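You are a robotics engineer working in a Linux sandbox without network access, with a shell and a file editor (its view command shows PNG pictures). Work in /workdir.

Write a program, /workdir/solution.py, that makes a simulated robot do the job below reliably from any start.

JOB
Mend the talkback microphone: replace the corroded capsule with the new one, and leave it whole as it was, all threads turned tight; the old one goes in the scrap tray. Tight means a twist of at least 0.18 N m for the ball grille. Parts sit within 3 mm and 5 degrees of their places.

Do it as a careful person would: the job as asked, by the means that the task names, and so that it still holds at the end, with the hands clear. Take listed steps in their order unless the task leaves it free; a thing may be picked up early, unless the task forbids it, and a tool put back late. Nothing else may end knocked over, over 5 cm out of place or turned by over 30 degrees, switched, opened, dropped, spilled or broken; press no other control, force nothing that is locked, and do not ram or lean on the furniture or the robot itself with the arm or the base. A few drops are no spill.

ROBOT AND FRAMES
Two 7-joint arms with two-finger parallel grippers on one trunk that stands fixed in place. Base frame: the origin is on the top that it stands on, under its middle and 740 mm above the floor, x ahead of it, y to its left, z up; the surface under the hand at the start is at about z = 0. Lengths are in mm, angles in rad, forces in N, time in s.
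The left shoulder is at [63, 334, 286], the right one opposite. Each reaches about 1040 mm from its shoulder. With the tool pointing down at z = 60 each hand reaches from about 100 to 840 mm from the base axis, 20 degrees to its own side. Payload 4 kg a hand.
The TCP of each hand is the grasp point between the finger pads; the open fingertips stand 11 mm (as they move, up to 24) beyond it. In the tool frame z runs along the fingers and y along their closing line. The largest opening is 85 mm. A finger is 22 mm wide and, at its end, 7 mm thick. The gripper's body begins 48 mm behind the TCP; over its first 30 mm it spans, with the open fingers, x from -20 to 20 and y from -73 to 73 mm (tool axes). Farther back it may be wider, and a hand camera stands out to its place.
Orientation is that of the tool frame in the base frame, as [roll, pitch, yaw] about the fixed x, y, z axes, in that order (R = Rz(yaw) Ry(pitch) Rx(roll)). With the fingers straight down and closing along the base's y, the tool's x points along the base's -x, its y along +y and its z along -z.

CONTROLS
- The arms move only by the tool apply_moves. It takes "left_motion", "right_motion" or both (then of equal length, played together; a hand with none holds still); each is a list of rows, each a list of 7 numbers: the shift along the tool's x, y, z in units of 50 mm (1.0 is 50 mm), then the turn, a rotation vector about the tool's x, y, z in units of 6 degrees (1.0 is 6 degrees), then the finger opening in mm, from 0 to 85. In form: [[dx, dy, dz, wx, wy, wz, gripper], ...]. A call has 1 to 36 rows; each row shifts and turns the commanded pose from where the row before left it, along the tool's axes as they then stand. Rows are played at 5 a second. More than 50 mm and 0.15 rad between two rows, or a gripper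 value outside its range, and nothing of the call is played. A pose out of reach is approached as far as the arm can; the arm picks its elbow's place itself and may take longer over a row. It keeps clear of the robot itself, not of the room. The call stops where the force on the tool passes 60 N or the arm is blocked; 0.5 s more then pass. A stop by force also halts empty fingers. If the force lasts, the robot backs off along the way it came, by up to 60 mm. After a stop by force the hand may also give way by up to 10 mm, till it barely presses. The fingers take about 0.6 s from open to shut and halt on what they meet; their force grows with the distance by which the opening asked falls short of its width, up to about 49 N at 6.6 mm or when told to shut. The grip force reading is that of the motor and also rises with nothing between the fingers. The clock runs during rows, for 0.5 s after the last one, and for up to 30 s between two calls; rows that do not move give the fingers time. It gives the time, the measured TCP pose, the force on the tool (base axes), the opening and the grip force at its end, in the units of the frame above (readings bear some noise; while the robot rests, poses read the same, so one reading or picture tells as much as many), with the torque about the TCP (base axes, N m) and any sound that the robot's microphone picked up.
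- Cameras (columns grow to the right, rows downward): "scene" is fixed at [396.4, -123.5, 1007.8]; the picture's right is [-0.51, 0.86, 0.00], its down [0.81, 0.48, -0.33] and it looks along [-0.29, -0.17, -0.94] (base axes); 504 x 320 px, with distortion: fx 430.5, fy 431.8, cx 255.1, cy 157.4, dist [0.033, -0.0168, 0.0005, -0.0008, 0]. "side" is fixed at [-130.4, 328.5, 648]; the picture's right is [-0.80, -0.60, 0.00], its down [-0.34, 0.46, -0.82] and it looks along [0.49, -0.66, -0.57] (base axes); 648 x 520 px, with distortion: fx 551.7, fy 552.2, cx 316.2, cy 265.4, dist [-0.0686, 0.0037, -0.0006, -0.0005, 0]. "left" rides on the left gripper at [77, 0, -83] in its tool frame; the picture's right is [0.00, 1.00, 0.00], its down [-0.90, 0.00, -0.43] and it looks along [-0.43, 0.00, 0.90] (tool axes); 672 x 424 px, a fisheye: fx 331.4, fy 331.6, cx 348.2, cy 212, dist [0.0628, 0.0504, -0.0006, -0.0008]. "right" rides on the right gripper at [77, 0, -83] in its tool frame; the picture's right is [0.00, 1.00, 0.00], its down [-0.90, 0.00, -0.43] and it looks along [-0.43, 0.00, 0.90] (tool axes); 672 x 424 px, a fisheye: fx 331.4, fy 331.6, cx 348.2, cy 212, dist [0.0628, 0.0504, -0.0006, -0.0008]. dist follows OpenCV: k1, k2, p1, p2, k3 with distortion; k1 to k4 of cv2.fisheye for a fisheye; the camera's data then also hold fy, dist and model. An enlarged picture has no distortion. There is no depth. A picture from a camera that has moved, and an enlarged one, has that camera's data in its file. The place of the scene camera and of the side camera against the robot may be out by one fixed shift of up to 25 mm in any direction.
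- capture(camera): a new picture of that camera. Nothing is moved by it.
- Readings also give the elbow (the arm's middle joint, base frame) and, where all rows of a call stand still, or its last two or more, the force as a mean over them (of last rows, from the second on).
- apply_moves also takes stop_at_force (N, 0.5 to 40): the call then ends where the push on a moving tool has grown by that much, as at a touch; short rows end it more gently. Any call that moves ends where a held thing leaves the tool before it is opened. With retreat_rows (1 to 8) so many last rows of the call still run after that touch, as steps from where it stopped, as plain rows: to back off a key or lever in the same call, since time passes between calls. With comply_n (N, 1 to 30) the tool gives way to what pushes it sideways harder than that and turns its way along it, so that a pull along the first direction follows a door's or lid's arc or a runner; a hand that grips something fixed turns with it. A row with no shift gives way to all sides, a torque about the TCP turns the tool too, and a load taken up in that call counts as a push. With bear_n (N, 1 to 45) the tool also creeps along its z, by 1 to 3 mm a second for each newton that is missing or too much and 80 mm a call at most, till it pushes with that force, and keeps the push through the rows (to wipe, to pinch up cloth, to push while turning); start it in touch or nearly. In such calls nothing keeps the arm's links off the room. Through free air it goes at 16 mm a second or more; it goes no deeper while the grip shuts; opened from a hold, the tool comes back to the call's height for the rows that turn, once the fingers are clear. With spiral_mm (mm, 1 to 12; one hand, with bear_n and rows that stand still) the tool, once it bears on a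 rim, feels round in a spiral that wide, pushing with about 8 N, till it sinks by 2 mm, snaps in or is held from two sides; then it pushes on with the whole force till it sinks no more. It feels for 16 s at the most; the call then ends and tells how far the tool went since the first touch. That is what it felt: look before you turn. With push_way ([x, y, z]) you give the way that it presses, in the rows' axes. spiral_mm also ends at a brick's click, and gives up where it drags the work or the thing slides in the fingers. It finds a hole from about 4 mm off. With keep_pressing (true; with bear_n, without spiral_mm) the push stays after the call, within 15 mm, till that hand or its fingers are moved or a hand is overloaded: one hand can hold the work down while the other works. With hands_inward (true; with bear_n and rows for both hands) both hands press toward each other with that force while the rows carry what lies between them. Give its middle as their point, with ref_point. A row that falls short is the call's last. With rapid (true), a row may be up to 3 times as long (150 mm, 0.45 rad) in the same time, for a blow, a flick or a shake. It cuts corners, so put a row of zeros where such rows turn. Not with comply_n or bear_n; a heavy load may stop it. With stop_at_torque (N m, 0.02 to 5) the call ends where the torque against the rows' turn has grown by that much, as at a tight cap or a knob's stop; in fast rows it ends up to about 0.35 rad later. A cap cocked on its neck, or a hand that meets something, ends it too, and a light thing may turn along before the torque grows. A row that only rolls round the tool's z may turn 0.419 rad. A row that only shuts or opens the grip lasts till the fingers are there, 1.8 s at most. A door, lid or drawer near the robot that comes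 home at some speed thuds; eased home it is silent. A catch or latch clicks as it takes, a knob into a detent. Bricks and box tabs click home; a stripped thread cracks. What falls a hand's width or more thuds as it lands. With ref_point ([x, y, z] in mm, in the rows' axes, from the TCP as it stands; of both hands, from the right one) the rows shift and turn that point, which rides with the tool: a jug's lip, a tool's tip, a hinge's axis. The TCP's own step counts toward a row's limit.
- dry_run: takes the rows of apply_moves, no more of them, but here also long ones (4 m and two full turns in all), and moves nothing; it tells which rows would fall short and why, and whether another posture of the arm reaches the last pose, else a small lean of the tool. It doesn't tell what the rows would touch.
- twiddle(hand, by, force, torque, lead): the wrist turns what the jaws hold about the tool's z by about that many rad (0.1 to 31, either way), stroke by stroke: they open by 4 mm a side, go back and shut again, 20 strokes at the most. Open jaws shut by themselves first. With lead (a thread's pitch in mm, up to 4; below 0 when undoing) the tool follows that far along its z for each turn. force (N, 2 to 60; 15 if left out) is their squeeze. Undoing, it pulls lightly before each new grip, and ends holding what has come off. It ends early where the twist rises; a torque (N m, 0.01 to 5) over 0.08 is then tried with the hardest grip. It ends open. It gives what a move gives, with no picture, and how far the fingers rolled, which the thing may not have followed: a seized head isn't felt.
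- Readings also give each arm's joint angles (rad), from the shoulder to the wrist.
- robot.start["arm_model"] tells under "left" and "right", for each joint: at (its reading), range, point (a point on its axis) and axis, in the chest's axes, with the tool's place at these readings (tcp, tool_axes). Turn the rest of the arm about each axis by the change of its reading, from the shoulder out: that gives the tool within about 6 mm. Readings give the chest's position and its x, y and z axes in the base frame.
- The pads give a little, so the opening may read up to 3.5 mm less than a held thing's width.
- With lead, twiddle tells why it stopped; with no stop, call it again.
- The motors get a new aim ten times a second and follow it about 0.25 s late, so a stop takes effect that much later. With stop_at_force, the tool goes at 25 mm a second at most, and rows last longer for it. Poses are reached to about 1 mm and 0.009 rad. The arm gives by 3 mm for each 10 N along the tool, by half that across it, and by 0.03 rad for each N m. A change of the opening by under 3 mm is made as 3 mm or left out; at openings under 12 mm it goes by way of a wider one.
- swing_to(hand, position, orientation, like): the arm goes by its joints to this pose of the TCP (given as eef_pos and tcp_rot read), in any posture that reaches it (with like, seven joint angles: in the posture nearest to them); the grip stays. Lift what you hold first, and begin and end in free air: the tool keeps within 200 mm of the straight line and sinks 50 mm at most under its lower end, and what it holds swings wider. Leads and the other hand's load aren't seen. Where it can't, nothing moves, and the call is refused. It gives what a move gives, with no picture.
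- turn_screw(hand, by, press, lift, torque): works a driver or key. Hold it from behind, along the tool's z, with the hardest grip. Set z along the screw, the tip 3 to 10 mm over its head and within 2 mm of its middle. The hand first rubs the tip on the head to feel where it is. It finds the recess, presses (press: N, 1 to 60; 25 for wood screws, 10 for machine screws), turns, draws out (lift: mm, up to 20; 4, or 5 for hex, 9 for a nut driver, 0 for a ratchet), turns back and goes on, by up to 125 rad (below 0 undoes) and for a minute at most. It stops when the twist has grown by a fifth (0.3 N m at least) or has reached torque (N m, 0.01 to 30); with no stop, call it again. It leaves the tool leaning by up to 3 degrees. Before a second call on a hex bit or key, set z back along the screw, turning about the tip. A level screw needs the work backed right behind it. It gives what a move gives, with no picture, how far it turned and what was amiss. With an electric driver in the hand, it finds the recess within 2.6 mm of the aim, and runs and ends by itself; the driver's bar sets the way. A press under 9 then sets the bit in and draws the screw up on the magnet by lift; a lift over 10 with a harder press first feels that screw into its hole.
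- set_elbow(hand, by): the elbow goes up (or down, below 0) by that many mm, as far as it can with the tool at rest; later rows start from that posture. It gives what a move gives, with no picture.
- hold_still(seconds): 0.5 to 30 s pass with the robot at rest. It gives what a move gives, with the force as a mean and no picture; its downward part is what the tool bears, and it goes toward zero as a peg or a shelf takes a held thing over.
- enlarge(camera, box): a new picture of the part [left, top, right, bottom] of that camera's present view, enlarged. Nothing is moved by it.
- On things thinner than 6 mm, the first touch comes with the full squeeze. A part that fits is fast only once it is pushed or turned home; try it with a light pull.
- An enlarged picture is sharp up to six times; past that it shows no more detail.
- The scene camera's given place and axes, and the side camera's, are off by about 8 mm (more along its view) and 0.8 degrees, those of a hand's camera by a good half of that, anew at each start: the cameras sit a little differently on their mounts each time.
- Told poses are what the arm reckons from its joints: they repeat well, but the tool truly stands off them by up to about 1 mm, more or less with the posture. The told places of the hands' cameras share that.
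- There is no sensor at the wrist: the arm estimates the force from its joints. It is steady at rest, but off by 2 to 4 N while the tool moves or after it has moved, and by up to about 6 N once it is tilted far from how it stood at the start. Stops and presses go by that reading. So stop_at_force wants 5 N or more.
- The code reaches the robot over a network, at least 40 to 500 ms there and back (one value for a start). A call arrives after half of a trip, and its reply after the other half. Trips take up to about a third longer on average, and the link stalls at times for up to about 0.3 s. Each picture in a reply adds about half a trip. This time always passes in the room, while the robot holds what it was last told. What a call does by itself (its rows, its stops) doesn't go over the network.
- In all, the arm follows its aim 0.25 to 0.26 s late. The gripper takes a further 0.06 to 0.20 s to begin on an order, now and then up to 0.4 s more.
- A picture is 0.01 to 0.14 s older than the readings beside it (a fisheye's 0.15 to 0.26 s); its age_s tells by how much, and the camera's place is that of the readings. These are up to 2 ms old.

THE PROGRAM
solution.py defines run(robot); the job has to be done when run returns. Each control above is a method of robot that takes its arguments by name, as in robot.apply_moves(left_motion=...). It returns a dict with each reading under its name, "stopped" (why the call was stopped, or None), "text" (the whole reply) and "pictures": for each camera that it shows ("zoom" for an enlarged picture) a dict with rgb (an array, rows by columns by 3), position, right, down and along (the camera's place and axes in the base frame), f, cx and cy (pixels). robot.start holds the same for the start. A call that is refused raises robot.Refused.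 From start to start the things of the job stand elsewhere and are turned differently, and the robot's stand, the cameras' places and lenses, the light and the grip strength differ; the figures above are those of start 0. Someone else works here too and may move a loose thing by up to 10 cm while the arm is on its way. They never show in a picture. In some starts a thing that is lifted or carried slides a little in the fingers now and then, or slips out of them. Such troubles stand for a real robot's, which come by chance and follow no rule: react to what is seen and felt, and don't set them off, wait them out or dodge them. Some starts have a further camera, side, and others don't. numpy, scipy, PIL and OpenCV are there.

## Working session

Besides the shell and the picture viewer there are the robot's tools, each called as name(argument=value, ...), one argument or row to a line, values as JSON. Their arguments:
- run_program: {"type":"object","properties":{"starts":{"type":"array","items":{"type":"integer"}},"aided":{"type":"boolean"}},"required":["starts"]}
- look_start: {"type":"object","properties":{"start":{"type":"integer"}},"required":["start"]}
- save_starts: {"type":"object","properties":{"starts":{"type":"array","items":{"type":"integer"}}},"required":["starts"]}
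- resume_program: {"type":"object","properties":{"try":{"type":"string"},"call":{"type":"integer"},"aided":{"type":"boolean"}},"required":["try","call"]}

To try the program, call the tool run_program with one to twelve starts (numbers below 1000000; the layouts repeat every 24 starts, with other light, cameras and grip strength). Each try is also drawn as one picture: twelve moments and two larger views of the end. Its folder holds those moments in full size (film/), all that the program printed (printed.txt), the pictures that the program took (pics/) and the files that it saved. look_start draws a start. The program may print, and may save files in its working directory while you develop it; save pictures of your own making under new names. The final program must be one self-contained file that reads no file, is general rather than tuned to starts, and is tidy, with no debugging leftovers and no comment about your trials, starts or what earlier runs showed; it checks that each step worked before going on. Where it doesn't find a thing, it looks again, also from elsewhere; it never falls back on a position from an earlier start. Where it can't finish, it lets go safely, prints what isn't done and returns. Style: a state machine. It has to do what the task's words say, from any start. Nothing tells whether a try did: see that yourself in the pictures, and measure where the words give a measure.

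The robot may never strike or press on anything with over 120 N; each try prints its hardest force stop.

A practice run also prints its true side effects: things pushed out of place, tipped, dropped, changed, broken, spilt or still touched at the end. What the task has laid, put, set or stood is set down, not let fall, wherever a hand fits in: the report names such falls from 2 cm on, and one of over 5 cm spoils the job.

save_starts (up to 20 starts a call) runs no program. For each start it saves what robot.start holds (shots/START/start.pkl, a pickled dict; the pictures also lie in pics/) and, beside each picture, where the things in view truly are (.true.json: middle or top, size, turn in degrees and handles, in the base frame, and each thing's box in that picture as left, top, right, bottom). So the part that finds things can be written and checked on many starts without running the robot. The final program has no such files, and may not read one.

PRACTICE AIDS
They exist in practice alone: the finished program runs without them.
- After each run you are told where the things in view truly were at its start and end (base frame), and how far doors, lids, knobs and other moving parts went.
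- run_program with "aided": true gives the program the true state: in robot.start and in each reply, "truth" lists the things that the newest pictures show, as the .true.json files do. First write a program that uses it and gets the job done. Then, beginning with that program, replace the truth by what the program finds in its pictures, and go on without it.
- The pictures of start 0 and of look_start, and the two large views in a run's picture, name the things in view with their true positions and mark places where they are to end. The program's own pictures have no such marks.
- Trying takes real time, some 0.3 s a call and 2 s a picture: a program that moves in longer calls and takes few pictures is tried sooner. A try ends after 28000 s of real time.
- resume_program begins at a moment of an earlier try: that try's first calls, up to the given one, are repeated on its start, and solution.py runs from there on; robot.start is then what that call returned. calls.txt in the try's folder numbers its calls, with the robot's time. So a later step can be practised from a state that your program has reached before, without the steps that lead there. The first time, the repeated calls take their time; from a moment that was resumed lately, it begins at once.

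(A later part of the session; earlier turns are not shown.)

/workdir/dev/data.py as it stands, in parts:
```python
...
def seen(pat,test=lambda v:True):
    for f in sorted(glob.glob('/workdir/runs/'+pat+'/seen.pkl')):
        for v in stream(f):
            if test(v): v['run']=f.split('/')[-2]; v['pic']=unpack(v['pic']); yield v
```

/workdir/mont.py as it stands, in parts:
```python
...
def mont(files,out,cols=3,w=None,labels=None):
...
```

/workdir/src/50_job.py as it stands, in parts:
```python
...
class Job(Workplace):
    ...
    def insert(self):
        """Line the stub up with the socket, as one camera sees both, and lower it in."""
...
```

run_program(
  starts=[13,5],
  aided=true,
)

```text
start 13: the program ran to its end; ended at 4077 s after 2342 calls; force stops 0; side effects: none; picture: runs/018_start13/film.png
truly, at the start (base frame, mm): new capsule middle [319.0, 559.0, 12.0], turned 3.0 degrees; ball grille middle [255.0, 250.0, 156.0], turned -90.0 degrees; scrap top [239.0, 53.0, 4.0], turned -76.0 degrees; middle fret middle [565.0, 300.0, 146.0], slid to 0.0 (shut 0.0, open 2.0); guitar neck middle [565.0, 300.0, 133.0], turned 90.0 degrees; fret press lever middle [700.0, 340.0, 470.0], turned to -0.0 degrees (shut 0.0, open 100.0); microphone leaflet middle [426.0, 232.0, 143.0], turned -89.0 degrees; fret press ram middle [731.0, 300.0, 271.0], slid to 0.0 (shut 0.0, open 25.0); green patch plug middle [380.0, 635.0, 7.0], turned -178.0 degrees; green patch plug middle [340.0, 635.0, 7.0], turned -178.0 degrees; polishing cloth middle [699.0, 697.0, 121.0], its own corners [[784.0, 813.0, 121.0], [588.0, 784.0, 121.0], [616.0, 588.0, 121.0], [811.0, 616.0, 121.0]], 100% lying open; red patch plug middle [300.0, 635.0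, 7.0], turned -178.0 degrees; maple block middle [660.0, -40.0, 135.0], turned 90.0 degrees; capsule board middle [241.0, 457.0, 7.0], turned -97.0 degrees; scrap tray middle [239.0, 53.0, 13.0], turned -76.0 degrees; red patch plug middle [260.0, 635.0, 7.0], turned -178.0 degrees
truly, at the end (base frame, mm): new capsule middle [319.0, 559.0, 12.0], turned 3.0 degrees; ball grille middle [140.0, 180.0, 28.0], turned 15.0 degrees; corroded capsule middle [243.0, 50.0, 21.0], turned -69.0 degrees; scrap top [239.0, 53.0, 4.0], turned -76.0 degrees; red patch plug middle [260.0, 635.0, 7.0], turned -178.0 degrees
truly, parts that move: middle fret slides from 0 (shut) to 2 (open) mm: 0 at the start, 0 to 0 on the way, 0 at the end; fret press lever turns from 0 (shut) to 100 (open) degrees: -0 at the start, -0 to -0 on the way, -0 at the end; fret press ram slides from 0 (shut) to 25 (open) mm: 0 at the start, 0 to 0 on the way, 0 at the end
FETCH_OLD: the corroded capsule is not in sight
FETCH_OLD: the corroded capsule is not in sight
FETCH_OLD: the corroded capsule is not in sight
FETCH_OLD: the corroded capsule is not in sight
FETCH_OLD: the corroded capsule is not in sight
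FETCH_OLD: no free way leads there
FETCH_OLD: the corroded capsule is not in sight
FETCH_OLD: the corroded capsule is not in sight
FETCH_OLD: the corroded capsule is not in sight
FETCH_OLD: the corroded capsule is not in sight
FETCH_OLD: the corroded capsule is not in sight
FETCH_OLD: the corroded capsule is not in sight
FETCH_OLD: no free way leads there
FETCH_OLD: the corroded capsule is not in sight
FETCH_OLD: the corroded capsule is not in sight
Not done: the corroded capsule is not in the scrap tray; the new capsule is not seated; the ball grille is not screwed tight over the new capsule
survey calibrate unscrew put_aside pull scrap fetch_old! recover fetch_old! recover fetch_old! recover fetch_old! recover fetch_old! recover fetch_old! recover fetch_old! recover fetch_old! recover fetch_old! recover fetch_old! recover fetch_old! recover fetch_old! recover fetch_old! recover fetch_old! recover fetch_old! give_up finish

start 5: the program ran to its end; ended at 764 s after 526 calls; force stops 0; side effects: none; picture: runs/018_start5/film.png
truly, at the start (base frame, mm): new capsule middle [320.0, 524.0, 12.0], turned -112.0 degrees; ball grille middle [255.0, 250.0, 156.0], turned -90.0 degrees; scrap top [233.0, 59.0, 4.0], turned -84.0 degrees; microphone leaflet middle [419.0, 222.0, 143.0], turned -93.0 degrees; blue patch plug middle [380.0, -136.0, 7.0], turned 2.0 degrees; scrap tray middle [233.0, 59.0, 13.0], turned -84.0 degrees; maple block middle [660.0, -40.0, 135.0], turned 90.0 degrees; blue patch plug middle [340.0, -136.0, 7.0], turned 2.0 degrees; purple patch plug middle [420.0, -136.0, 7.0], turned 2.0 degrees; yellow patch plug middle [300.0, -136.0, 7.0], turned 2.0 degrees; purple patch plug middle [460.0, -136.0, 7.0],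 turned 2.0 degrees; yellow patch plug middle [260.0, -136.0, 7.0], turned 2.0 degrees; green patch plug middle [340.0, 635.0, 7.0], turned -178.0 degrees; green patch plug middle [380.0, 635.0, 7.0], turned -178.0 degrees; red patch plug middle [300.0, 635.0, 7.0], turned -178.0 degrees; capsule board middle [236.0, 447.0, 7.0], turned -90.0 degrees
truly, at the end (base frame, mm): new capsule middle [255.0, 251.0, 146.0], turned 65.0 degrees; ball grille middle [255.0, 251.0, 156.0], turned 17.0 degrees; corroded capsule middle [239.0, 58.0, 21.0], turned -80.0 degrees; scrap top [233.0, 59.0, 4.0], turned -84.0 degrees; red patch plug middle [260.0, 635.0, 7.0], turned -178.0 degrees
truly, parts that move: fret press ram slides from 0 (shut) to 25 (open) mm: 0 at the start, 0 to 0 on the way, 0 at the end; middle fret slides from 0 (shut) to 2 (open) mm: 0 at the start, 0 to 0 on the way, 0 at the end
The microphone is mended.
survey calibrate unscrew put_aside pull scrap fetch_old fetch_new insert press fetch_grille cover tighten finish
```

```bash
cd /workdir; grep -v -E "^ *[0-9.]+ #[0-9]+   [lr] " runs/018_start5/log.txt | grep -v -E "search|leaflet" | cut -c1-190 | awk '!/truth/ || NR%3==0' | head -150
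```

```text
    0.0 #0       truth scrap tray [233.0, 59.0, 13.0] -84.0 0
    0.0 #0 STATE SURVEY mic None
    5.5 #3       truth talkback microphone [255.0, 250.0, 68.0] -90.0 0
   24.8 #12     fit <genexpr> tray_outline [1] [229.77  55.07  -1.47] score 1.00 cpu 0.4
   24.8 #12     fit <genexpr> tray_outline [2] [230.75  54.83  -1.47] score 0.75 cpu 0.4
   24.8 #12     fit <genexpr> base_outline [1] [253.41 246.84] score 0.74 cpu 0.2
   24.8 #12     fit <genexpr> base_outline [2] [254.01 247.96] score 0.86 cpu 0.2
   24.8 #12 STATE CALIBRATE mic [254.01 247.96   0.  ]
   24.8 #12    go over_mic 876 [('l', 1.7), ('l', 1.7), ('l', 1.8)]
   24.8 #12    go park 568 [('r', 3.1), ('r', 3.1), ('r', 3.1)]
   58.5 #34     fit <genexpr> tray_outline [3] [230.59  55.98  -1.46] score 0.99 cpu 0.4
   58.5 #34     fit <genexpr> tray_outline [5] [283.09 583.34  -1.55] score 0.32 cpu 0.4
   58.5 #34     fit <genexpr> tray_outline [7] [237.28  57.56  -1.46] score 0.99 cpu 0.4
   58.5 #34    go over_mic 745 [('r', 3.3), ('r', 3.3), ('r', 3.3)]
   58.5 #34    go park 567 [('l', 1.6), ('l', 1.7), ('l', 1.7)]
   92.6 #57     fit <genexpr> tray_outline [9] [230.74  57.07  -1.46] score 0.95 cpu 0.4
   92.6 #57     fit <genexpr> tray_outline [11] [238.91  59.21  -1.46] score 0.50 cpu 0.4
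   92.6 #57     fit <genexpr> tray_outline [13] [238.17  57.84  -1.45] score 0.72 cpu 0.4
   92.6 #57 STATE INSPECT mic [255.31 251.3    0.  ]
   92.6 #57    go over_mic 1648 [('r', 1.4), ('r', 1.4), ('r', 1.5)]
  109.5 #74     fit <genexpr> tray_outline [15] [239.08  59.1   -1.45] score 0.92 cpu 0.4
  109.5 #74     fit <genexpr> tray_outline [18] [236.6   56.91  -1.45] score 0.82 cpu 0.4
  109.5 #74     fit see_base base_outline [16, 19] [255.16 251.68] score 0.75 cpu 0.0
  109.5 #74     fit measure grille_outline [17, 20] [255.06 251.09 156.14   0.    -1.57] score 0.85 cpu 0.0
  109.5 #74 STATE UNSCREW mic [255.13 251.39   0.  ]
  119.9 #79     fit measure grille_outline [21] [254.3  252.23 155.55   0.    -1.57] score 0.78 cpu 0.0
  127.3 #85       truth ball grille [255.0, 250.0, 156.0] -44.0 0
  155.6 #99       truth ball grille [255.0, 250.0, 158.0] 145.0 0
  193.6 #121       truth ball grille [255.0, 250.0, 159.0] 134.0 0
  202.3 #125       truth ball grille [255.0, 251.0, 228.0] 26.0 0
  202.3 #125 STATE PUT_ASIDE mic [255.13 251.39   0.  ]
  202.3 #125    go put_aside 814 [('r', 7.2), ('r', 7.2), ('r', 7.3)]
  204.8 #126       truth ball grille [167.0, 207.0, 214.0] 17.0 7
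  215.3 #129       truth ball grille [101.0, 159.0, 28.0] -17.0 0
  218.4 #131 STATE INSPECT mic [255.13 251.39   0.  ]
  218.4 #131    go over_mic 1648 [('r', 1.5), ('r', 1.5), ('r', 1.5)]
  225.6 #137       truth corroded capsule [255.0, 250.0, 146.0] -90.0 0
  236.2 #149     fit <genexpr> tray_outline [22] [230.1   56.53  -1.46] score 0.90 cpu 0.4
  236.2 #149     fit <genexpr> tray_outline [25] [239.28  58.87  -1.46] score 0.92 cpu 0.4
  236.2 #149     fit see_base base_outline [23, 26] [255.34 251.52] score 0.83 cpu 0.0
  236.2 #149     fit inspect socket_outline [24, 27] [262.75 251.79 136.  ] score 0.13 cpu 0.0
  236.2 #149 STATE PULL mic [255.3  251.24   0.  ]
  255.9 #162       truth corroded capsule [255.0, 250.0, 151.0] -90.0 0
  258.3 #164 STATE SCRAP mic [255.3  251.24   0.  ]
  258.3 #164    go scrap 1159 [('r', 1.9), ('r', 1.9), ('r', 1.9)]
  262.8 #167     fit <genexpr> tray_outline [28] [237.26  64.41  -1.46] score 0.94 cpu 0.5
  277.8 #171 STATE FETCH_OLD mic [255.3  251.24   0.  ]
  277.8 #171    go lookouts 2581 [('r', 1.2), ('r', 1.2), ('r', 1.2)]
  283.7 #177     fit <genexpr> tray_outline [29] [238.41  57.98  -1.46] score 0.93 cpu 0.4
  283.7 #177     fit measure capsule_outline [30] [250.32  59.61  20.5    0.08   1.57] score 0.46 cpu 0.2
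  283.7 #177    go lookouts 2607 [('r', 0.3), ('r', 0.3), ('r', 0.4)]
  295.8 #183     fit <genexpr> tray_outline [29] [238.41  57.98  -1.46] score 0.93 cpu 0.4
  295.8 #183     fit <genexpr> tray_outline [31] [228.55  63.22  -1.46] score 0.92 cpu 0.4
  295.8 #183     fit measure capsule_outline [30, 32] [242.92  60.07  15.5    0.07   0.  ] score 0.33 cpu 0.1
  295.8 #183    go lookouts 1989 [('l', 3.0), ('l', 3.0), ('l', 3.0)]
  295.8 #183    go park 568 [('r', 1.8), ('r', 1.8), ('r', 1.8)]
  316.2 #192     fit <genexpr> tray_outline [33] [237.69  65.82  -1.45] score 0.72 cpu 0.5
  316.2 #192     fit measure capsule_outline [34] [384.29 350.34  11.5   -1.61  -0.  ] score 0.44 cpu 0.4
  316.2 #192    go lookouts 1988 [('l', 0.3), ('l', 0.3), ('l', 0.4)]
  331.7 #200     fit <genexpr> tray_outline [33] [237.69  65.82  -1.45] score 0.72 cpu 0.5
  331.7 #200     fit <genexpr> tray_outline [35] [236.75  54.82  -1.46] score 0.89 cpu 0.4
  331.7 #200     fit measure capsule_outline [34, 36] [388.52 347.76  11.5    0.08  -0.  ] score 0.16 cpu 0.1
  331.7 #200    go lookouts 2783 [('l', 1.5), ('l', 1.5), ('l', 1.5)]
  342.6 #207     fit <genexpr> tray_outline [37] [ 438.13 -183.97   -1.57] score 0.23 cpu 0.4
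  342.6 #207     fit measure capsule_outline [38] [ 262.92 -149.94   25.5    -1.48    0.  ] score 0.36 cpu 0.4
  342.6 #207    go lookouts 2915 [('l', 1.5), ('l', 1.5), ('l', 1.5)]
  348.6 #210    go lookouts 2883 [('l', 0.3), ('l', 0.3), ('l', 0.3)]
  358.6 #214     fit <genexpr> tray_outline [39] [229.89  55.3   -1.46] score 0.98 cpu 0.4
  358.6 #214     fit <genexpr> tray_outline [40] [238.06  58.73  -1.46] score 0.96 cpu 0.4
  358.6 #214    go lookouts 2104 [('l', 2.5), ('l', 2.6), ('l', 2.6)]
  368.0 #219     fit <genexpr> tray_outline [41] [232.26  56.35  -1.46] score 0.81 cpu 0.5
  368.0 #219     fit measure capsule_outline [42] [396.77 352.64  25.5   -1.6    0.  ] score 0.29 cpu 0.4
  368.0 #219    go lookouts 2614 [('l', 1.2), ('l', 1.2), ('l', 1.3)]
  375.0 #224     fit <genexpr> tray_outline [43] [237.7   56.56  -1.46] score 0.99 cpu 0.4
  375.0 #224     fit measure capsule_outline [44] [240.27  58.15  20.5    0.02  -1.57] score 0.51 cpu 0.2
  375.0 #224    go lookouts 2589 [('l', 0.2), ('l', 0.2), ('l', 0.3)]
  387.1 #230     fit <genexpr> tray_outline [43] [237.7   56.56  -1.46] score 0.99 cpu 0.4
  387.1 #230     fit <genexpr> tray_outline [45] [229.04  62.88  -1.46] score 0.98 cpu 0.4
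  387.1 #230     fit measure capsule_outline [44, 46] [239.13  59.87  20.5    0.17   1.57] score 0.43 cpu 0.1
  387.1 #230 STATE INSPECT mic [255.3  251.24   0.  ]
  387.1 #230    go over_mic 1648 [('l', 2.5), ('l', 2.6), ('l', 2.6)]
  405.2 #247     fit <genexpr> tray_outline [47] [236.27  56.76  -1.46] score 0.97 cpu 0.4
  405.2 #247     fit <genexpr> tray_outline [50] [274.29 583.13  -1.64] score 0.26 cpu 0.4
  405.2 #247     fit see_base base_outline [48, 51] [254.99 250.63] score 0.83 cpu 0.0
  405.2 #247     fit inspect socket_outline [49, 52] [254.95 250.58 135.99] score 1.00 cpu 0.0
  405.2 #247 STATE FETCH_NEW mic [254.92 250.42   0.  ]
  405.2 #247    go lookouts 1500 [('l', 1.7), ('l', 1.7), ('l', 1.7)]
  415.1 #252     fit <genexpr> tray_outline [53] [247.97  56.6   -2.1 ] score 0.28 cpu 0.5
  415.1 #252     fit measure capsule_outline [54] [320.31 525.45  11.5   -1.96   0.  ] score 0.91 cpu 0.5
  415.1 #252    go lookouts 1500 [('l', 0.3), ('l', 0.3), ('l', 0.4)]
  427.2 #258     fit <genexpr> tray_outline [53] [247.97  56.6   -2.1 ] score 0.28 cpu 0.4
  427.2 #258     fit <genexpr> tray_outline [55] [236.21  53.89  -1.46] score 0.75 cpu 0.4
  427.2 #258     fit measure capsule_outline [54, 56] [320.23 525.46  11.5   -1.96   0.  ] score 0.92 cpu 0.1
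  427.2 #258    go pick_up 248 [('l', 2.5), ('l', 2.6), ('l', 2.6)]
  436.9 #263     fit measure capsule_outline [57] [320.66 526.55  11.5   -1.96  -0.  ] score 0.66 cpu 0.0
  443.0 #267     fit measure capsule_outline [58] [321.42 528.07  11.5   -1.94  -0.  ] score 0.48 cpu 0.0
  446.4 #269       truth new capsule [326.0, 537.0, 90.0] -4.0 90
  446.4 #269 STATE INSERT mic [254.92 250.42   0.  ]
  446.4 #269    go insert 109 [('l', 2.9), ('l', 3.0), ('l', 3.0)]
  450.1 #270       truth new capsule [246.0, 437.0, 115.0] 58.0 99
  459.1 #273       truth new capsule [255.0, 250.0, 186.0] 76.0 0
  461.5 #276       truth new capsule [254.0, 251.0, 186.0] 76.0 0
  462.6 #278     fit insert face_outline [59] [ 9.43  0.21 13.9  -0.    2.96] score 0.97 cpu 0.4
  464.3 #280     fit insert socket_outline [60] [255.09 250.19 136.  ] score 1.00 cpu 0.0
  466.3 #281       truth new capsule [255.0, 249.0, 159.0] 76.0 0
  468.7 #284       truth new capsule [255.0, 249.0, 155.0] 76.0 0
  475.3 #288 STATE INSPECT mic [254.92 250.42   0.  ]
  475.3 #288    go over_mic 1649 [('l', 3.2), ('l', 3.2), ('l', 3.2)]
  498.1 #307     fit <genexpr> tray_outline [61] [259.66 583.4   -1.54] score 0.26 cpu 0.4
  498.1 #307     fit <genexpr> tray_outline [64] [236.46  57.06  -1.46] score 0.98 cpu 0.4
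  498.1 #307     fit see_base base_outline [62, 65] [255.21 250.9 ] score 0.77 cpu 0.0
  498.1 #307     fit inspect socket_outline [63, 66] [261.09 256.22 136.  ] score 0.09 cpu 0.0
  498.1 #307 STATE PRESS mic [255.14 250.68   0.  ]
  515.4 #319       truth new capsule [256.0, 250.0, 147.0] 76.0 0
  521.6 #324 STATE FETCH_GRILLE mic [255.14 250.68   0.  ]
  521.6 #324    go lookouts 2538 [('l', 1.9), ('l', 1.9), ('l', 1.9)]
  533.7 #332     fit <genexpr> tray_outline [67] [247.29  77.05  -3.03] score 0.28 cpu 0.4
  533.7 #332     fit measure grille_outline [68] [ 99.67 160.86  25.67   0.    -1.57] score 0.97 cpu 0.0
  533.7 #332    go lookouts 2355 [('l', 0.5), ('l', 0.6), ('l', 0.6)]
  545.5 #338     fit <genexpr> tray_outline [67] [247.29  77.05  -3.03] score 0.28 cpu 0.5
  545.5 #338     fit <genexpr> tray_outline [69] [229.5   60.91  -1.46] score 0.85 cpu 0.4
  545.5 #338     fit measure grille_outline [68, 70] [101.   160.21  29.33   0.    -1.57] score 0.78 cpu 0.0
  545.5 #338    go pick_up 1724 [('l', 2.2), ('l', 2.3), ('l', 2.4)]
  552.8 #342     fit measure grille_outline [71] [100.57 160.01  29.19   0.    -1.57] score 1.00 cpu 0.0
  558.7 #346     fit measure grille_outline [72] [100.69 160.03  28.41   0.    -1.57] score 0.91 cpu 0.0
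  562.6 #348 STATE COVER mic [255.14 250.68   0.  ]
  562.6 #348    go cover 381 [('l', 1.4), ('l', 1.5), ('l', 1.5)]
  567.8 #351       truth ball grille [256.0, 251.0, 225.0] 29.0 0
  569.7 #354     fit see_base base_outline [73] [255.39 250.81] score 0.49 cpu 0.0
  571.0 #356     fit cover grille_outline [74] [255.29 251.73 224.39   0.    -1.57] score 0.63 cpu 0.0
  575.6 #359       truth ball grille [256.0, 250.0, 170.0] 29.0 0
  582.4 #363 STATE INSPECT mic [255.32 250.59   0.  ]
  582.4 #363    go over_mic 1649 [('l', 2.5), ('l', 2.5), ('l', 2.5)]
  603.4 #382     fit <genexpr> tray_outline [75] [230.58  56.34  -1.46] score 0.41 cpu 0.4
  603.4 #382     fit <genexpr> tray_outline [78] [236.3   57.12  -1.46] score 0.80 cpu 0.5
  603.4 #382     fit see_base base_outline [76, 79] [254.95 250.8 ] score 0.74 cpu 0.0
  603.4 #382     fit measure grille_outline [77, 80] [255.09 250.84 159.35   0.    -1.57] score 0.63 cpu 0.0
  603.4 #382 STATE TIGHTEN mic [254.88 250.59   0.  ]
  611.8 #387     fit measure grille_outline [81] [255.46 249.68 159.02   0.    -1.57] score 0.63 cpu 0.0
  619.0 #392       truth ball grille [255.0, 250.0, 159.0] -85.0 0
  623.9 #395       truth ball grille [255.0, 250.0, 158.0] 103.0 0
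  640.8 #406       truth ball grille [255.0, 250.0, 158.0] -65.0 0
  643.9 #409       truth ball grille [255.0, 250.0, 158.0] -139.0 0
  657.5 #420       truth ball grille [255.0, 250.0, 158.0] -166.0 0
  660.1 #423       truth ball grille [255.0, 250.0, 158.0] 168.0 0
  662.5 #426       truth ball grille [255.0, 250.0, 157.0] 143.0 0
  664.9 #429       truth ball grille [255.0, 250.0, 157.0] 117.0 0
  667.2 #432       truth ball grille [255.0, 250.0, 157.0] 91.0 0
  669.6 #435       truth ball grille [255.0, 250.0, 157.0] 65.0 0
  672.0 #438       truth ball grille [255.0, 250.0, 157.0] 39.0 0
```

```bash
cd /workdir; awk '/STATE PULL/,/STATE RECOVER/' runs/018_start13/log.txt | grep -v search | cut -c1-200 | head -110
```

```text
  239.5 #152 STATE PULL mic [255.3 249.8   0. ]
  242.1 #153   r rows2 [0. 0. 0.] 0.00 g50 -> [255.2 250.  234.6] F [ 0.32  0.27 -0.87] Tz 0.07 w 50.5 q7 -1.248  
  245.7 #154   r rows15 [ 0.17  0.4  71.6 ] 0.00 g50 -> [255.4 250.  162.6] F [ 0.9  0.3 -0.2] Tz 0.19 w 50.5 q7 -1.196  
  246.5 #155   r rows1 [-0.02  0.22 -0.4 ] 0.00 g50 -> [255.9 250.  163.7] F [ 1.   0.5 -0.5] Tz 0.1 w 50.5 q7 -1.197  
  247.3 #156   r rows1 [-0.48  0.42  0.7 ] 0.00 g50 -> [255.2 249.1 162.8] F [ 0.2  0.8 -0.6] Tz 0.1 w 50.5 q7 -1.194  
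  248.1 #157   r rows1 [-0.18 -0.69 -0.2 ] 0.00 g50 -> [254.7 250.5 162.8] F [ 0.7  1.2 -0.8] Tz 0.08 w 50.5 q7 -1.199  
  249.5 #158   r rows2 [0. 0. 0.] 0.00 g0 -> [254.6 250.1 162.6] F [ 0.18  0.11 -0.7 ] Tz 0.05 w 22.7 q7 -1.197  
  250.7 #159   r rows3 [0. 0. 0.] 0.00 g0 -> [254.6 250.1 162.6] F [-0.37 -1.03 -0.81] Tz 0.04 w 22.7 q7 -1.197  
  252.7 #160   r rows3 [ 0. -0. -1.] 0.00 g0 -> [254.6 250.1 162.6] F [ 0.43  0.73 -1.92] Tz 0.06 w 22.7 q7 -1.197  
  253.9 #161   r rows3 [ 0. -0. -1.] 0.00 g0 -> [254.6 250.1 162.6] F [ 0.85  1.49 -6.8 ] Tz 0.06 w 22.7 q7 -1.197  
  255.1 #162   r rows3 [ 0. -0. -1.] 0.00 g0 -> [254.6 250.1 162.6] F [ 0.88  1.53 -9.9 ] Tz 0.06 w 22.7 q7 -1.197  
  256.3 #163   r rows3 [ 0. -0. -1.] 0.00 g0 -> [254.6 250.1 162.6] F [  0.83   1.76 -11.87] Tz 0.06 w 22.7 q7 -1.197  
  257.5 #164   r rows3 [ 0. -0. -1.] 0.00 g0 -> [254.6 250.  162.7] F [  0.88   2.07 -13.45] Tz 0.05 w 22.7 q7 -1.199  
  258.7 #165   r rows3 [ 0. -0. -1.] 0.00 g0 -> [254.9 249.8 162.8] F [  0.85   1.8  -14.69] Tz 0.04 w 22.7 q7 -1.199  
  259.9 #166   r rows3 [ 0. -0. -1.] 0.00 g0 -> [255.3 250.1 163. ] F [ -0.1    0.74 -16.06] Tz 0.06 w 22.7 q7 -1.201  
  259.9 #166       truth corroded capsule [256.0, 250.0, 146.0] -90.0 0
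  261.1 #167   r rows3 [ 0.  0. -1.] 0.00 g0 -> [255.  249.5 163.6] F [ -0.01   0.99 -16.48] Tz 0.08 w 22.7 q7 -1.201  
  261.1 #167       truth corroded capsule [256.0, 249.0, 147.0] -90.0 0
  261.1 #167       truth talkback microphone [256.0, 249.0, 69.0] -90.0 0
  262.3 #168   r rows3 [ 0.  0. -1.] 0.00 g0 -> [255.5 249.8 164.2] F [  0.14   0.83 -16.75] Tz 0.12 w 22.7 q7 -1.203  
  262.3 #168       truth corroded capsule [256.0, 250.0, 147.0] -90.0 0
  262.3 #168       truth talkback microphone [256.0, 249.0, 70.0] -90.0 0
  263.5 #169   r rows3 [ 0.  0. -1.] 0.00 g0 -> [255.1 249.9 165.4] F [  0.3    0.56 -18.61] Tz 0.04 w 22.7 q7 -1.203  
  263.5 #169       truth corroded capsule [256.0, 249.0, 148.0] -90.0 0
  263.5 #169       truth talkback microphone [256.0, 249.0, 71.0] -90.0 0
  266.5 #170   r rows12 [-0.02 -0.02 10.  ] 0.00 g0 -> [255.5 249.5 162.8] F [ 0.39 -4.39 -7.22] Tz 0.08 w 22.7 q7 -1.189  
  266.5 #170       truth corroded capsule [256.0, 249.0, 146.0] -90.0 0
  266.5 #170       truth talkback microphone [256.0, 249.0, 68.0] -90.0 0
  266.5 #170    go hold_base_down 127 [('l', 4.3), ('l', 4.4), ('l', 4.5)]
  268.0 #171   l rows2 [0. 0. 0.] 0.00 g70 -> [130.1 679.5 430.1] F [-0.47 -0.69  0.58] Tz 0.07 w 70.5 q7 0.33  
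  271.6 #172   l swing -> [236.5 609.  182.2] F [-1.6 -2.8 -0.1] Tz 0.15 w 70.5 q [-1.32  0.61 -0.28  1.63 -0.03  1.44  1.27] like 0.01  
  275.0 #173   l swing -> [270.9 391.1  77.4] F [ 0.3 -3.8 -1.3] Tz -0.05 w 70.5 q [-1.32  1.13 -0.63  1.9  -0.04  1.21  2.18] like 0.02  
  276.6 #174   l swing -> [277.3 333.2  62.2] F [-1.6 -4.2 -0.2] Tz 0.0 w 70.5 q [-1.23  1.26 -0.67  1.92 -0.04  1.15  2.46] like 0.02  
  280.4 #175   l rows16 [-0.23 -0.36 79.35] 0.00 g70 -> [258.2 261.7  35.7] F [-0.6 -2.7 -0.3] Tz 0.08 w 70.5 q7 2.452  
  281.7 #176   l rows14 [-15.04   0.03   5.47] 0.00 g70 -> [258.2 261.8  35.6] F [-1.  -3.4 -1.6] Tz 0.09 w 70.5 q7 2.454 stopped in row 3 (left hand): the force on the tool changed by as much as was 
  282.9 #177   l rows3 [ 0.94 -0.   -0.34] 0.00 g70 -> [258.3 261.6  36.9] F [-1.89 -3.33 -2.39] Tz 0.08 w 70.5 q7 2.45  
  284.1 #178   l rows3 [-0.94  0.    0.35] 0.00 g70 -> [258.  261.7  35.7] F [-1.53 -3.59 -1.15] Tz 0.11 w 70.5 q7 2.45  
  285.3 #179   l rows3 [-0.94  0.    0.35] 0.00 g70 -> [258.  261.7  35.7] F [-1.12 -3.51  1.29] Tz 0.1 w 70.5 q7 2.45  
  286.5 #180   l rows3 [-0.94  0.    0.35] 0.00 g70 -> [258.  261.7  35.6] F [-0.69 -3.1   3.93] Tz 0.09 w 70.5 q7 2.452  
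  287.7 #181   l rows3 [-0.94  0.    0.34] 0.00 g70 -> [257.9 261.7  35.6] F [-0.46 -2.77  6.45] Tz 0.1 w 70.5 q7 2.452  
  288.9 #182   l rows3 [-0.94  0.    0.34] 0.00 g70 -> [257.8 261.7  35.5] F [-0.07 -2.37  9.03] Tz 0.13 w 70.7 q7 2.452  
  290.1 #183   l rows3 [-0.94  0.    0.34] 0.00 g70 -> [257.7 261.7  35.5] F [ 0.25 -1.99 11.37] Tz 0.13 w 70.7 q7 2.454  
  291.3 #184   l rows3 [-0.94  0.    0.34] 0.00 g70 -> [257.7 261.6  35.4] F [ 0.53 -1.64 13.65] Tz 0.17 w 71.3 q7 2.454  
  292.5 #185   l rows3 [-0.94  0.    0.34] 0.00 g70 -> [257.7 261.6  35.4] F [ 0.58 -1.52 14.26] Tz 0.16 w 71.3 q7 2.454  
  293.7 #186   l rows3 [-0.94  0.    0.34] 0.00 g70 -> [257.8 261.5  35.3] F [-0.8   0.05 16.74] Tz 0.15 w 71.3 q7 2.454  
  294.9 #187   l rows3 [-0.94  0.    0.34] 0.00 g70 -> [257.7 262.2  35.6] F [ 1.18  0.18 20.25] Tz -0.03 w 68.9 q7 2.457  
  296.1 #188   l rows3 [-0.94  0.    0.33] 0.00 g70 -> [257.7 262.2  35.6] F [-0.02  0.94 23.66] Tz 0.03 w 68.9 q7 2.457  
  297.3 #189   l rows3 [-0.94  0.    0.33] 0.00 g70 -> [257.8 262.2  35.6] F [ 0.01  1.02 23.95] Tz 0.02 w 68.9 q7 2.457  
  298.4 #190   l rows3 [-0.95  0.    0.33] 0.00 g70 -> [257.8 262.2  35.5] F [ 0.49  1.3  26.39] Tz 0.03 w 68.9 q7 2.457  
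  299.7 #191   l rows3 [-0.95  0.    0.33] 0.00 g70 -> [258.  261.9  35.6] F [ 0.95  1.71 28.82] Tz 0.02 w 68.9 q7 2.457  
  300.9 #192   r rows3 [0. 0. 0.] 0.00 g0 -> [255.2 249.6 162.8] F [-0.04 -2.59 -5.76] Tz 0.08 w 22.7 q7 -1.189  
  302.1 #193   r rows3 [ 0. -0. -1.] 0.00 g0 -> [255.2 249.6 162.8] F [ 0.32 -1.5  -5.82] Tz 0.09 w 22.7 q7 -1.189  
  303.2 #194   r rows3 [ 0. -0. -1.] 0.00 g0 -> [255.2 249.6 162.8] F [ 0.83  0.31 -6.05] Tz 0.09 w 22.7 q7 -1.19  
  304.4 #195   r rows3 [ 0. -0. -1.] 0.00 g0 -> [255.2 249.6 162.8] F [ 1.09  0.99 -8.56] Tz 0.09 w 22.7 q7 -1.19  
  305.7 #196   r rows3 [ 0. -0. -1.] 0.00 g0 -> [255.2 249.6 162.8] F [  1.16   1.25 -11.53] Tz 0.08 w 22.7 q7 -1.19  
  306.9 #197   r rows3 [ 0. -0. -1.] 0.00 g0 -> [255.2 249.6 162.8] F [  1.16   1.53 -13.52] Tz 0.08 w 22.7 q7 -1.19  
  308.1 #198   r rows3 [ 0. -0. -1.] 0.00 g0 -> [255.2 249.6 162.8] F [  1.18   2.06 -15.15] Tz 0.08 w 22.7 q7 -1.19  
  309.3 #199   r rows3 [ 0. -0. -1.] 0.00 g0 -> [255.2 249.6 162.8] F [  1.19   2.63 -16.81] Tz 0.09 w 22.7 q7 -1.19  
  310.5 #200   r rows3 [ 0. -0. -1.] 0.00 g0 -> [255.2 249.6 162.8] F [  1.27   3.16 -18.39] Tz 0.09 w 22.7 q7 -1.19  
  311.7 #201   r rows3 [ 0. -0. -1.] 0.00 g0 -> [255.2 249.6 162.8] F [  1.45   3.61 -19.88] Tz 0.08 w 22.7 q7 -1.192  
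  312.9 #202   r rows3 [ 0. -0. -1.] 0.00 g0 -> [255.2 249.6 162.8] F [  1.71   4.03 -21.38] Tz 0.09 w 22.7 q7 -1.192  
  314.8 #203   r rows3 [ 0. -0. -1.] 0.00 g0 -> [254.9 249.4 171.5] F [0.45 0.33 0.4 ] Tz 0.15 w 22.7 q7 -1.199  pop
  314.8 #203       truth corroded capsule [255.0, 249.0, 154.0] -91.0 0
  316.4 #204   r rows5 [  0.34  -0.6  -63.5 ] 0.00 g0 -> [255.3 249.6 236.2] F [-0.1  1.2 -0.8] Tz -0.22 w 22.7 q7 -1.258  
  316.4 #204       truth corroded capsule [256.0, 249.0, 219.0] -91.0 0
  318.2 #205   l rows6 [  1.28  -0.6  -79.27] 0.00 g70 -> [279.  333.2  51.7] F [-0.7 -2.9 -1.8] Tz 0.04 w 70.5 q7 2.45  
  318.2 #205       truth corroded capsule [256.0, 249.0, 218.0] -91.0 0
  318.2 #205       truth talkback microphone [256.0, 250.0, 68.0] -90.0 0
  318.2 #205 STATE SCRAP mic [255.3 249.8   0. ]
  318.2 #205    go scrap 1183 [('r', 1.8), ('r', 1.9), ('r', 1.9)]
  318.2 #205    go park 568 [('l', 3.1), ('l', 3.2), ('l', 3.2)]
  320.2 #206   l swing -> [277.  398.2  57.4] F [-1.4 -4.7 -0.9] Tz -0.06 w 70.5 q [-1.27  1.17 -0.6   1.84 -0.01  1.22  2.41] like 0.01  
  320.2 #206       truth corroded capsule [256.0, 250.0, 218.0] -91.0 0
  323.7 #207   l swing -> [129.4 679.9 430.6] F [-1.8 -0.2  0.7] Tz 0.18 w 70.5 q [-1.38  0.1   0.    1.35 -0.    1.68  2.43] like 0.0  
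  323.7 #207       truth corroded capsule [256.0, 249.0, 218.0] -91.0 0
  326.8 #208   r swing -> [242.7  50.  187.2] F [1.4 0.9 0.5] Tz 0.21 w 22.7 q [ 1.63  0.45  0.72  1.8  -0.35  1.02 -0.78] like 0.02  
  326.8 #208       truth corroded capsule [243.0, 50.0, 170.0] -68.0 0
  327.9 #210     fit <genexpr> tray_outline [28] [243.94  51.39  -1.32] score 0.99 cpu 0.4
  335.3 #211   r rows27 [ -0.19   0.29 131.4 ] 0.00 g0 -> [242.3  49.8  55. ] F [ 1.3  0.3 -0.1] Tz 0.16 w 22.7 q7 -0.613  
  335.3 #211       truth corroded capsule [243.0, 50.0, 38.0] -69.0 0
  339.6 #212   r rows25 [-0.06  0.05 30.  ] 0.00 g0 -> [242.6  50.2  37.8] F [ 0.7  0.9 -0.7] Tz 0.29 w 22.7 q7 -0.592 stopped in row 19 (right hand): the force on the tool changed by as much as was a
  339.6 #212       truth corroded capsule [243.0, 50.0, 21.0] -69.0 0
  340.9 #213   r rows2 [0. 0. 0.] 0.00 g40 -> [242.6  50.2  37.8] F [ 0.63  1.05 -0.94] Tz 0.29 w 39.2 q7 -0.592  
  343.6 #214   r rows10 [   0.37    0.04 -149.8 ] 0.00 g40 -> [242.4  50.1 188.1] F [ 0.7  1.1 -0.9] Tz -0.15 w 39.2 q7 -0.806  
  343.6 #214 STATE FETCH_OLD mic [255.3 249.8   0. ]
  343.6 #214    go lookouts 2584 [('r', 1.2), ('r', 1.2), ('r', 1.2)]
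  345.6 #215   r rows2 [0. 0. 0.] 0.00 g85 -> [242.5  50.  187.7] F [ 0.67  1.13 -0.86] Tz -0.15 w 84.8 q7 -0.806  
  346.9 #216   r swing -> [243.2  50.3 250. ] F [ 0.1  1.4 -0.4] Tz -0.19 w 84.8 q [ 1.66  0.37  0.76  1.68 -0.27  1.19 -0.84] like 0.05  
  349.3 #220     fit <genexpr> tray_outline [29] [244.44  51.38  -1.32] score 0.95 cpu 0.4
  349.3 #220     fit measure capsule_outline [30] [240.77  50.14  15.5   -3.15  -0.  ] score 0.45 cpu 0.2
  349.3 #220    go lookouts 2614 [('r', 0.3), ('r', 0.3), ('r', 0.4)]
  354.8 #221   r swing -> [243.6  50.1 250.2] F [0.  1.5 0.3] Tz -0.02 w 84.8 q [ 1.61  0.36  0.69  1.68 -0.24  1.19  0.31] like 0.1  
  359.0 #222   r swing -> [243.4  50.4 250.4] F [-0.8  1.   0.1] Tz -0.09 w 84.8 q [ 1.63  0.36  0.7   1.68 -0.25  1.19  1.49] like 0.1  
  361.4 #226     fit <genexpr> tray_outline [29] [244.44  51.38  -1.32] score 0.95 cpu 0.4
  361.4 #226     fit <genexpr> tray_outline [31] [240.65  56.97  -1.32] score 0.97 cpu 0.4
  361.4 #226     fit measure capsule_outline [30, 32] [247.17  50.64  15.5    0.06   0.  ] score 0.34 cpu 0.1
  361.4 #226    go lookouts 2587 [('r', 1.2), ('r', 1.2), ('r', 1.2)]
  366.5 #227   r swing -> [252.6  51.3 250.2] F [0.2 0.2 0.4] Tz -0.11 w 84.8 q [ 1.6   0.38  0.7   1.66 -0.26  1.2   1.52] like 0.09  
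  368.9 #231     fit <genexpr> tray_outline [33] [240.64  57.01  -1.32] score 0.97 cpu 0.4
  368.9 #231     fit measure capsule_outline [34] [241.52  53.63  20.5    0.02  -1.57] score 0.43 cpu 0.2
  368.9 #231    go lookouts 2551 [('r', 0.3), ('r', 0.3), ('r', 0.4)]
  374.5 #232   r swing -> [252.8  51.8 250.7] F [0.4 0.9 0. ] Tz -0.05 w 84.8 q [ 1.6   0.38  0.7   1.66 -0.26  1.2   0.34] like 0.04  
  378.6 #233   r swing -> [252.8  51.2 250. ] F [ 1.4  1.1 -0.7] Tz -0.27 w 84.8 q [ 1.63  0.39  0.75  1.66 -0.28  1.2  -0.81] like 0.04  
  381.0 #237     fit <genexpr> tray_outline [33] [240.64  57.01  -1.32] score 0.97 cpu 0.4
  381.0 #237     fit <genexpr> tray_outline [35] [244.56  51.19  -1.32] score 0.93 cpu 0.4
  381.0 #237     fit measure capsule_outline [34, 36] [244.01  50.09  20.5    0.     1.57] score 0.39 cpu 0.1
  381.0 #237    go lookouts 2986 [('r', 1.6), ('r', 1.6), ('r', 1.6)]
  385.4 #238   r swing -> [ 348.4 -158.8  261. ] F [ 1.4  0.8 -0.2] Tz -0.2 w 84.8 q [ 1.74  0.32  1.45  1.92 -0.25  1.18 -0.73] like 0.04  
  388.0 #239   r swing -> [ 297.4 -325.1  250.2] F [ 0.4  0.9 -0.3] Tz 0.01 w 84.8 q [ 1.81  0.33  2.18  2.18 -0.3   1.18 -0.53] like 0.08  
  390.4 #243     fit <genexpr> tray_outline [37] [240.01  57.65  -1.32] score 0.96 cpu 0.4
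```

```bash
cd /workdir; awk '/STATE TIGHTEN/,/END/' runs/018_start5/log.txt | grep -E " [lr] rows|truth talk|STATE|fit" | awk '/rows/{printf "%s:%s ", $NF=="" ? "":"" , ""; for(i=1;i<=NF;i++){if($i=="Tz")tz=$(i+1); if($i=="q7")q=$(i+1)}; printf "%s/%s", q, tz; next}{print "\n" $0}' | cut -c1-1500; python - <<'E'
import sys; sys.path.insert(0,'dev'); from data import *
ims=[];lab=[]
for v in seen('018*',lambda v:v['state']=='FETCH_OLD' and v['kind']=='enlarge' and v['id']<46):
    ims.append(bgr(v)); lab.append(v['run'][4:]+':'+str(v['id']))
mont(ims[:16],'v/a.png',8,200,lab)
E
```

```text
  603.4 #382 STATE TIGHTEN mic [254.88 250.59   0.  ]
: -2.349/0.0: -2.353/0.03: -2.257/0.01
  611.8 #387     fit measure grille_outline [81] [255.46 249.68 159.02   0.    -1.57] score 0.63 cpu 0.0
: -2.262/0.02: -2.26/0.06: -2.26/0.08: -1.265/0.12: -0.264/0.02: 0.742/0.15: 1.752/0.06: 2.759/0.0: 2.759/0.04: 2.758/0.04: -0.925/0.04: -0.922/0.02: -0.918/0.11: -0.922/0.13: -0.922/0.15: -0.922/0.14: -0.171/0.06: 0.543/0.09: 1.154/0.05: 1.74/0.04: 1.862/0.03: 1.993/0.04: 2.131/0.1: 2.274/0.17: 2.271/0.12: 2.258/0.1: -0.949/0.08: -0.939/0.12: -0.942/0.1: -0.941/0.09: -0.939/0.07: -0.939/-0.01: -0.829/-0.03: -0.717/0.0: -0.604/0.14: -0.494/0.1: -0.372/-0.05: -0.264/0.11: -0.157/0.06: -0.051/-0.05: 0.068/-0.11: 0.171/0.09: 0.281/0.06: 0.386/0.18: 0.492/0.15: 0.593/0.01: 0.688/0.03: 0.798/0.13: 0.89/0.09: 0.974/0.04: 1.072/-0.1: 1.155/0.12: 1.236/0.15: 1.314/0.1: 1.412/0.17: 1.494/0.17: 1.574/0.1: 1.674/0.08: 1.784/0.09: 1.892/0.14: 2.016/0.08: 2.155/0.1: 2.299/0.08: 2.297/0.08: 2.295/0.1: -0.949/0.03: -0.937/0.06: -0.939/0.04: -0.942/0.01: -0.935/0.05: -0.935/0.05: -0.829/0.12: -0.719/0.22: -0.597/0.13: -0.487/0.05: -0.379/0.16: -0.255/0.07: -0.148/0.01: -0.037/0.03: 0.084/0.04: 0.194/0.11: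 0.3/0.23: 0.415/-0.03: 0.522/0.11: 0.618/0.11: 0.73/0.06: 0.824/0.1: 0.92/0.22: 1.025/0.08: 1.112/0.11: 1.197/-0.05: 1.278/0.07: 1.377/0.02: 1.459/0.17: 1.538/0.1: 1.618/0.07: 1.705/0.17: 1.796/0.09: 1.899/0.04: 2.011/0.15: 2.135/0.38: 2.155/0.34: 2.18/0.38: 2.211/0.39: 2.236/0.33: 2.238/0.18: 2.238/0.07: -0.937/0.04: -0.932/0.03: -0.932/0.04: -0.934/-0.04: -0.929/-0.02: -0.929/-0.02: -0.827/0.51
  733.4 #501       truth talkback microphone [255.0, 251.0, 68.0] -94.0 0
: -0.805/0.58
  734.2 #502       truth talkback microphone [255.0, 251.0, 68.0] -96.0 0
: -0.787/0.59: -0.766/0.7
  735.8 #504       truth talkback microphone [255.0, 251.0, 68.0] -99.0 0
: -0.742/0.44
  736.6 #505       truth talkback microphone [255.0, 251.0, 68.0] -101.0 0
: -0.726/0.02: -0.803/0.1
  740.2 #507 STATE INSPECT mic [254.88 250.59   0.  ]
: -1.34/0.02: -1.34/-0.02: 0.819/0.08: 0.817/0.05
  757.2 #524     fit <genexpr> tray_outline [82] [236.25  56.14  -1.46] score 0.91 cpu 0.4

  757.2 #524     fit <genexpr> tray_outline [85] [321.34 656.    -3.15] score 0.30 cpu 0.4

  757.2 #524     fit see_base base_outline [83, 86] [255.42 251.71] score 0.75 cpu 0.0

  757.2 #524     fit measure grille_outline [84, 87] [255.44 251.54 156.61   0.    -1.57] score 0.74 cpu 0.1

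  757.2 #524 STATE FINISH mic [255.34 251.5    0.  ]
```

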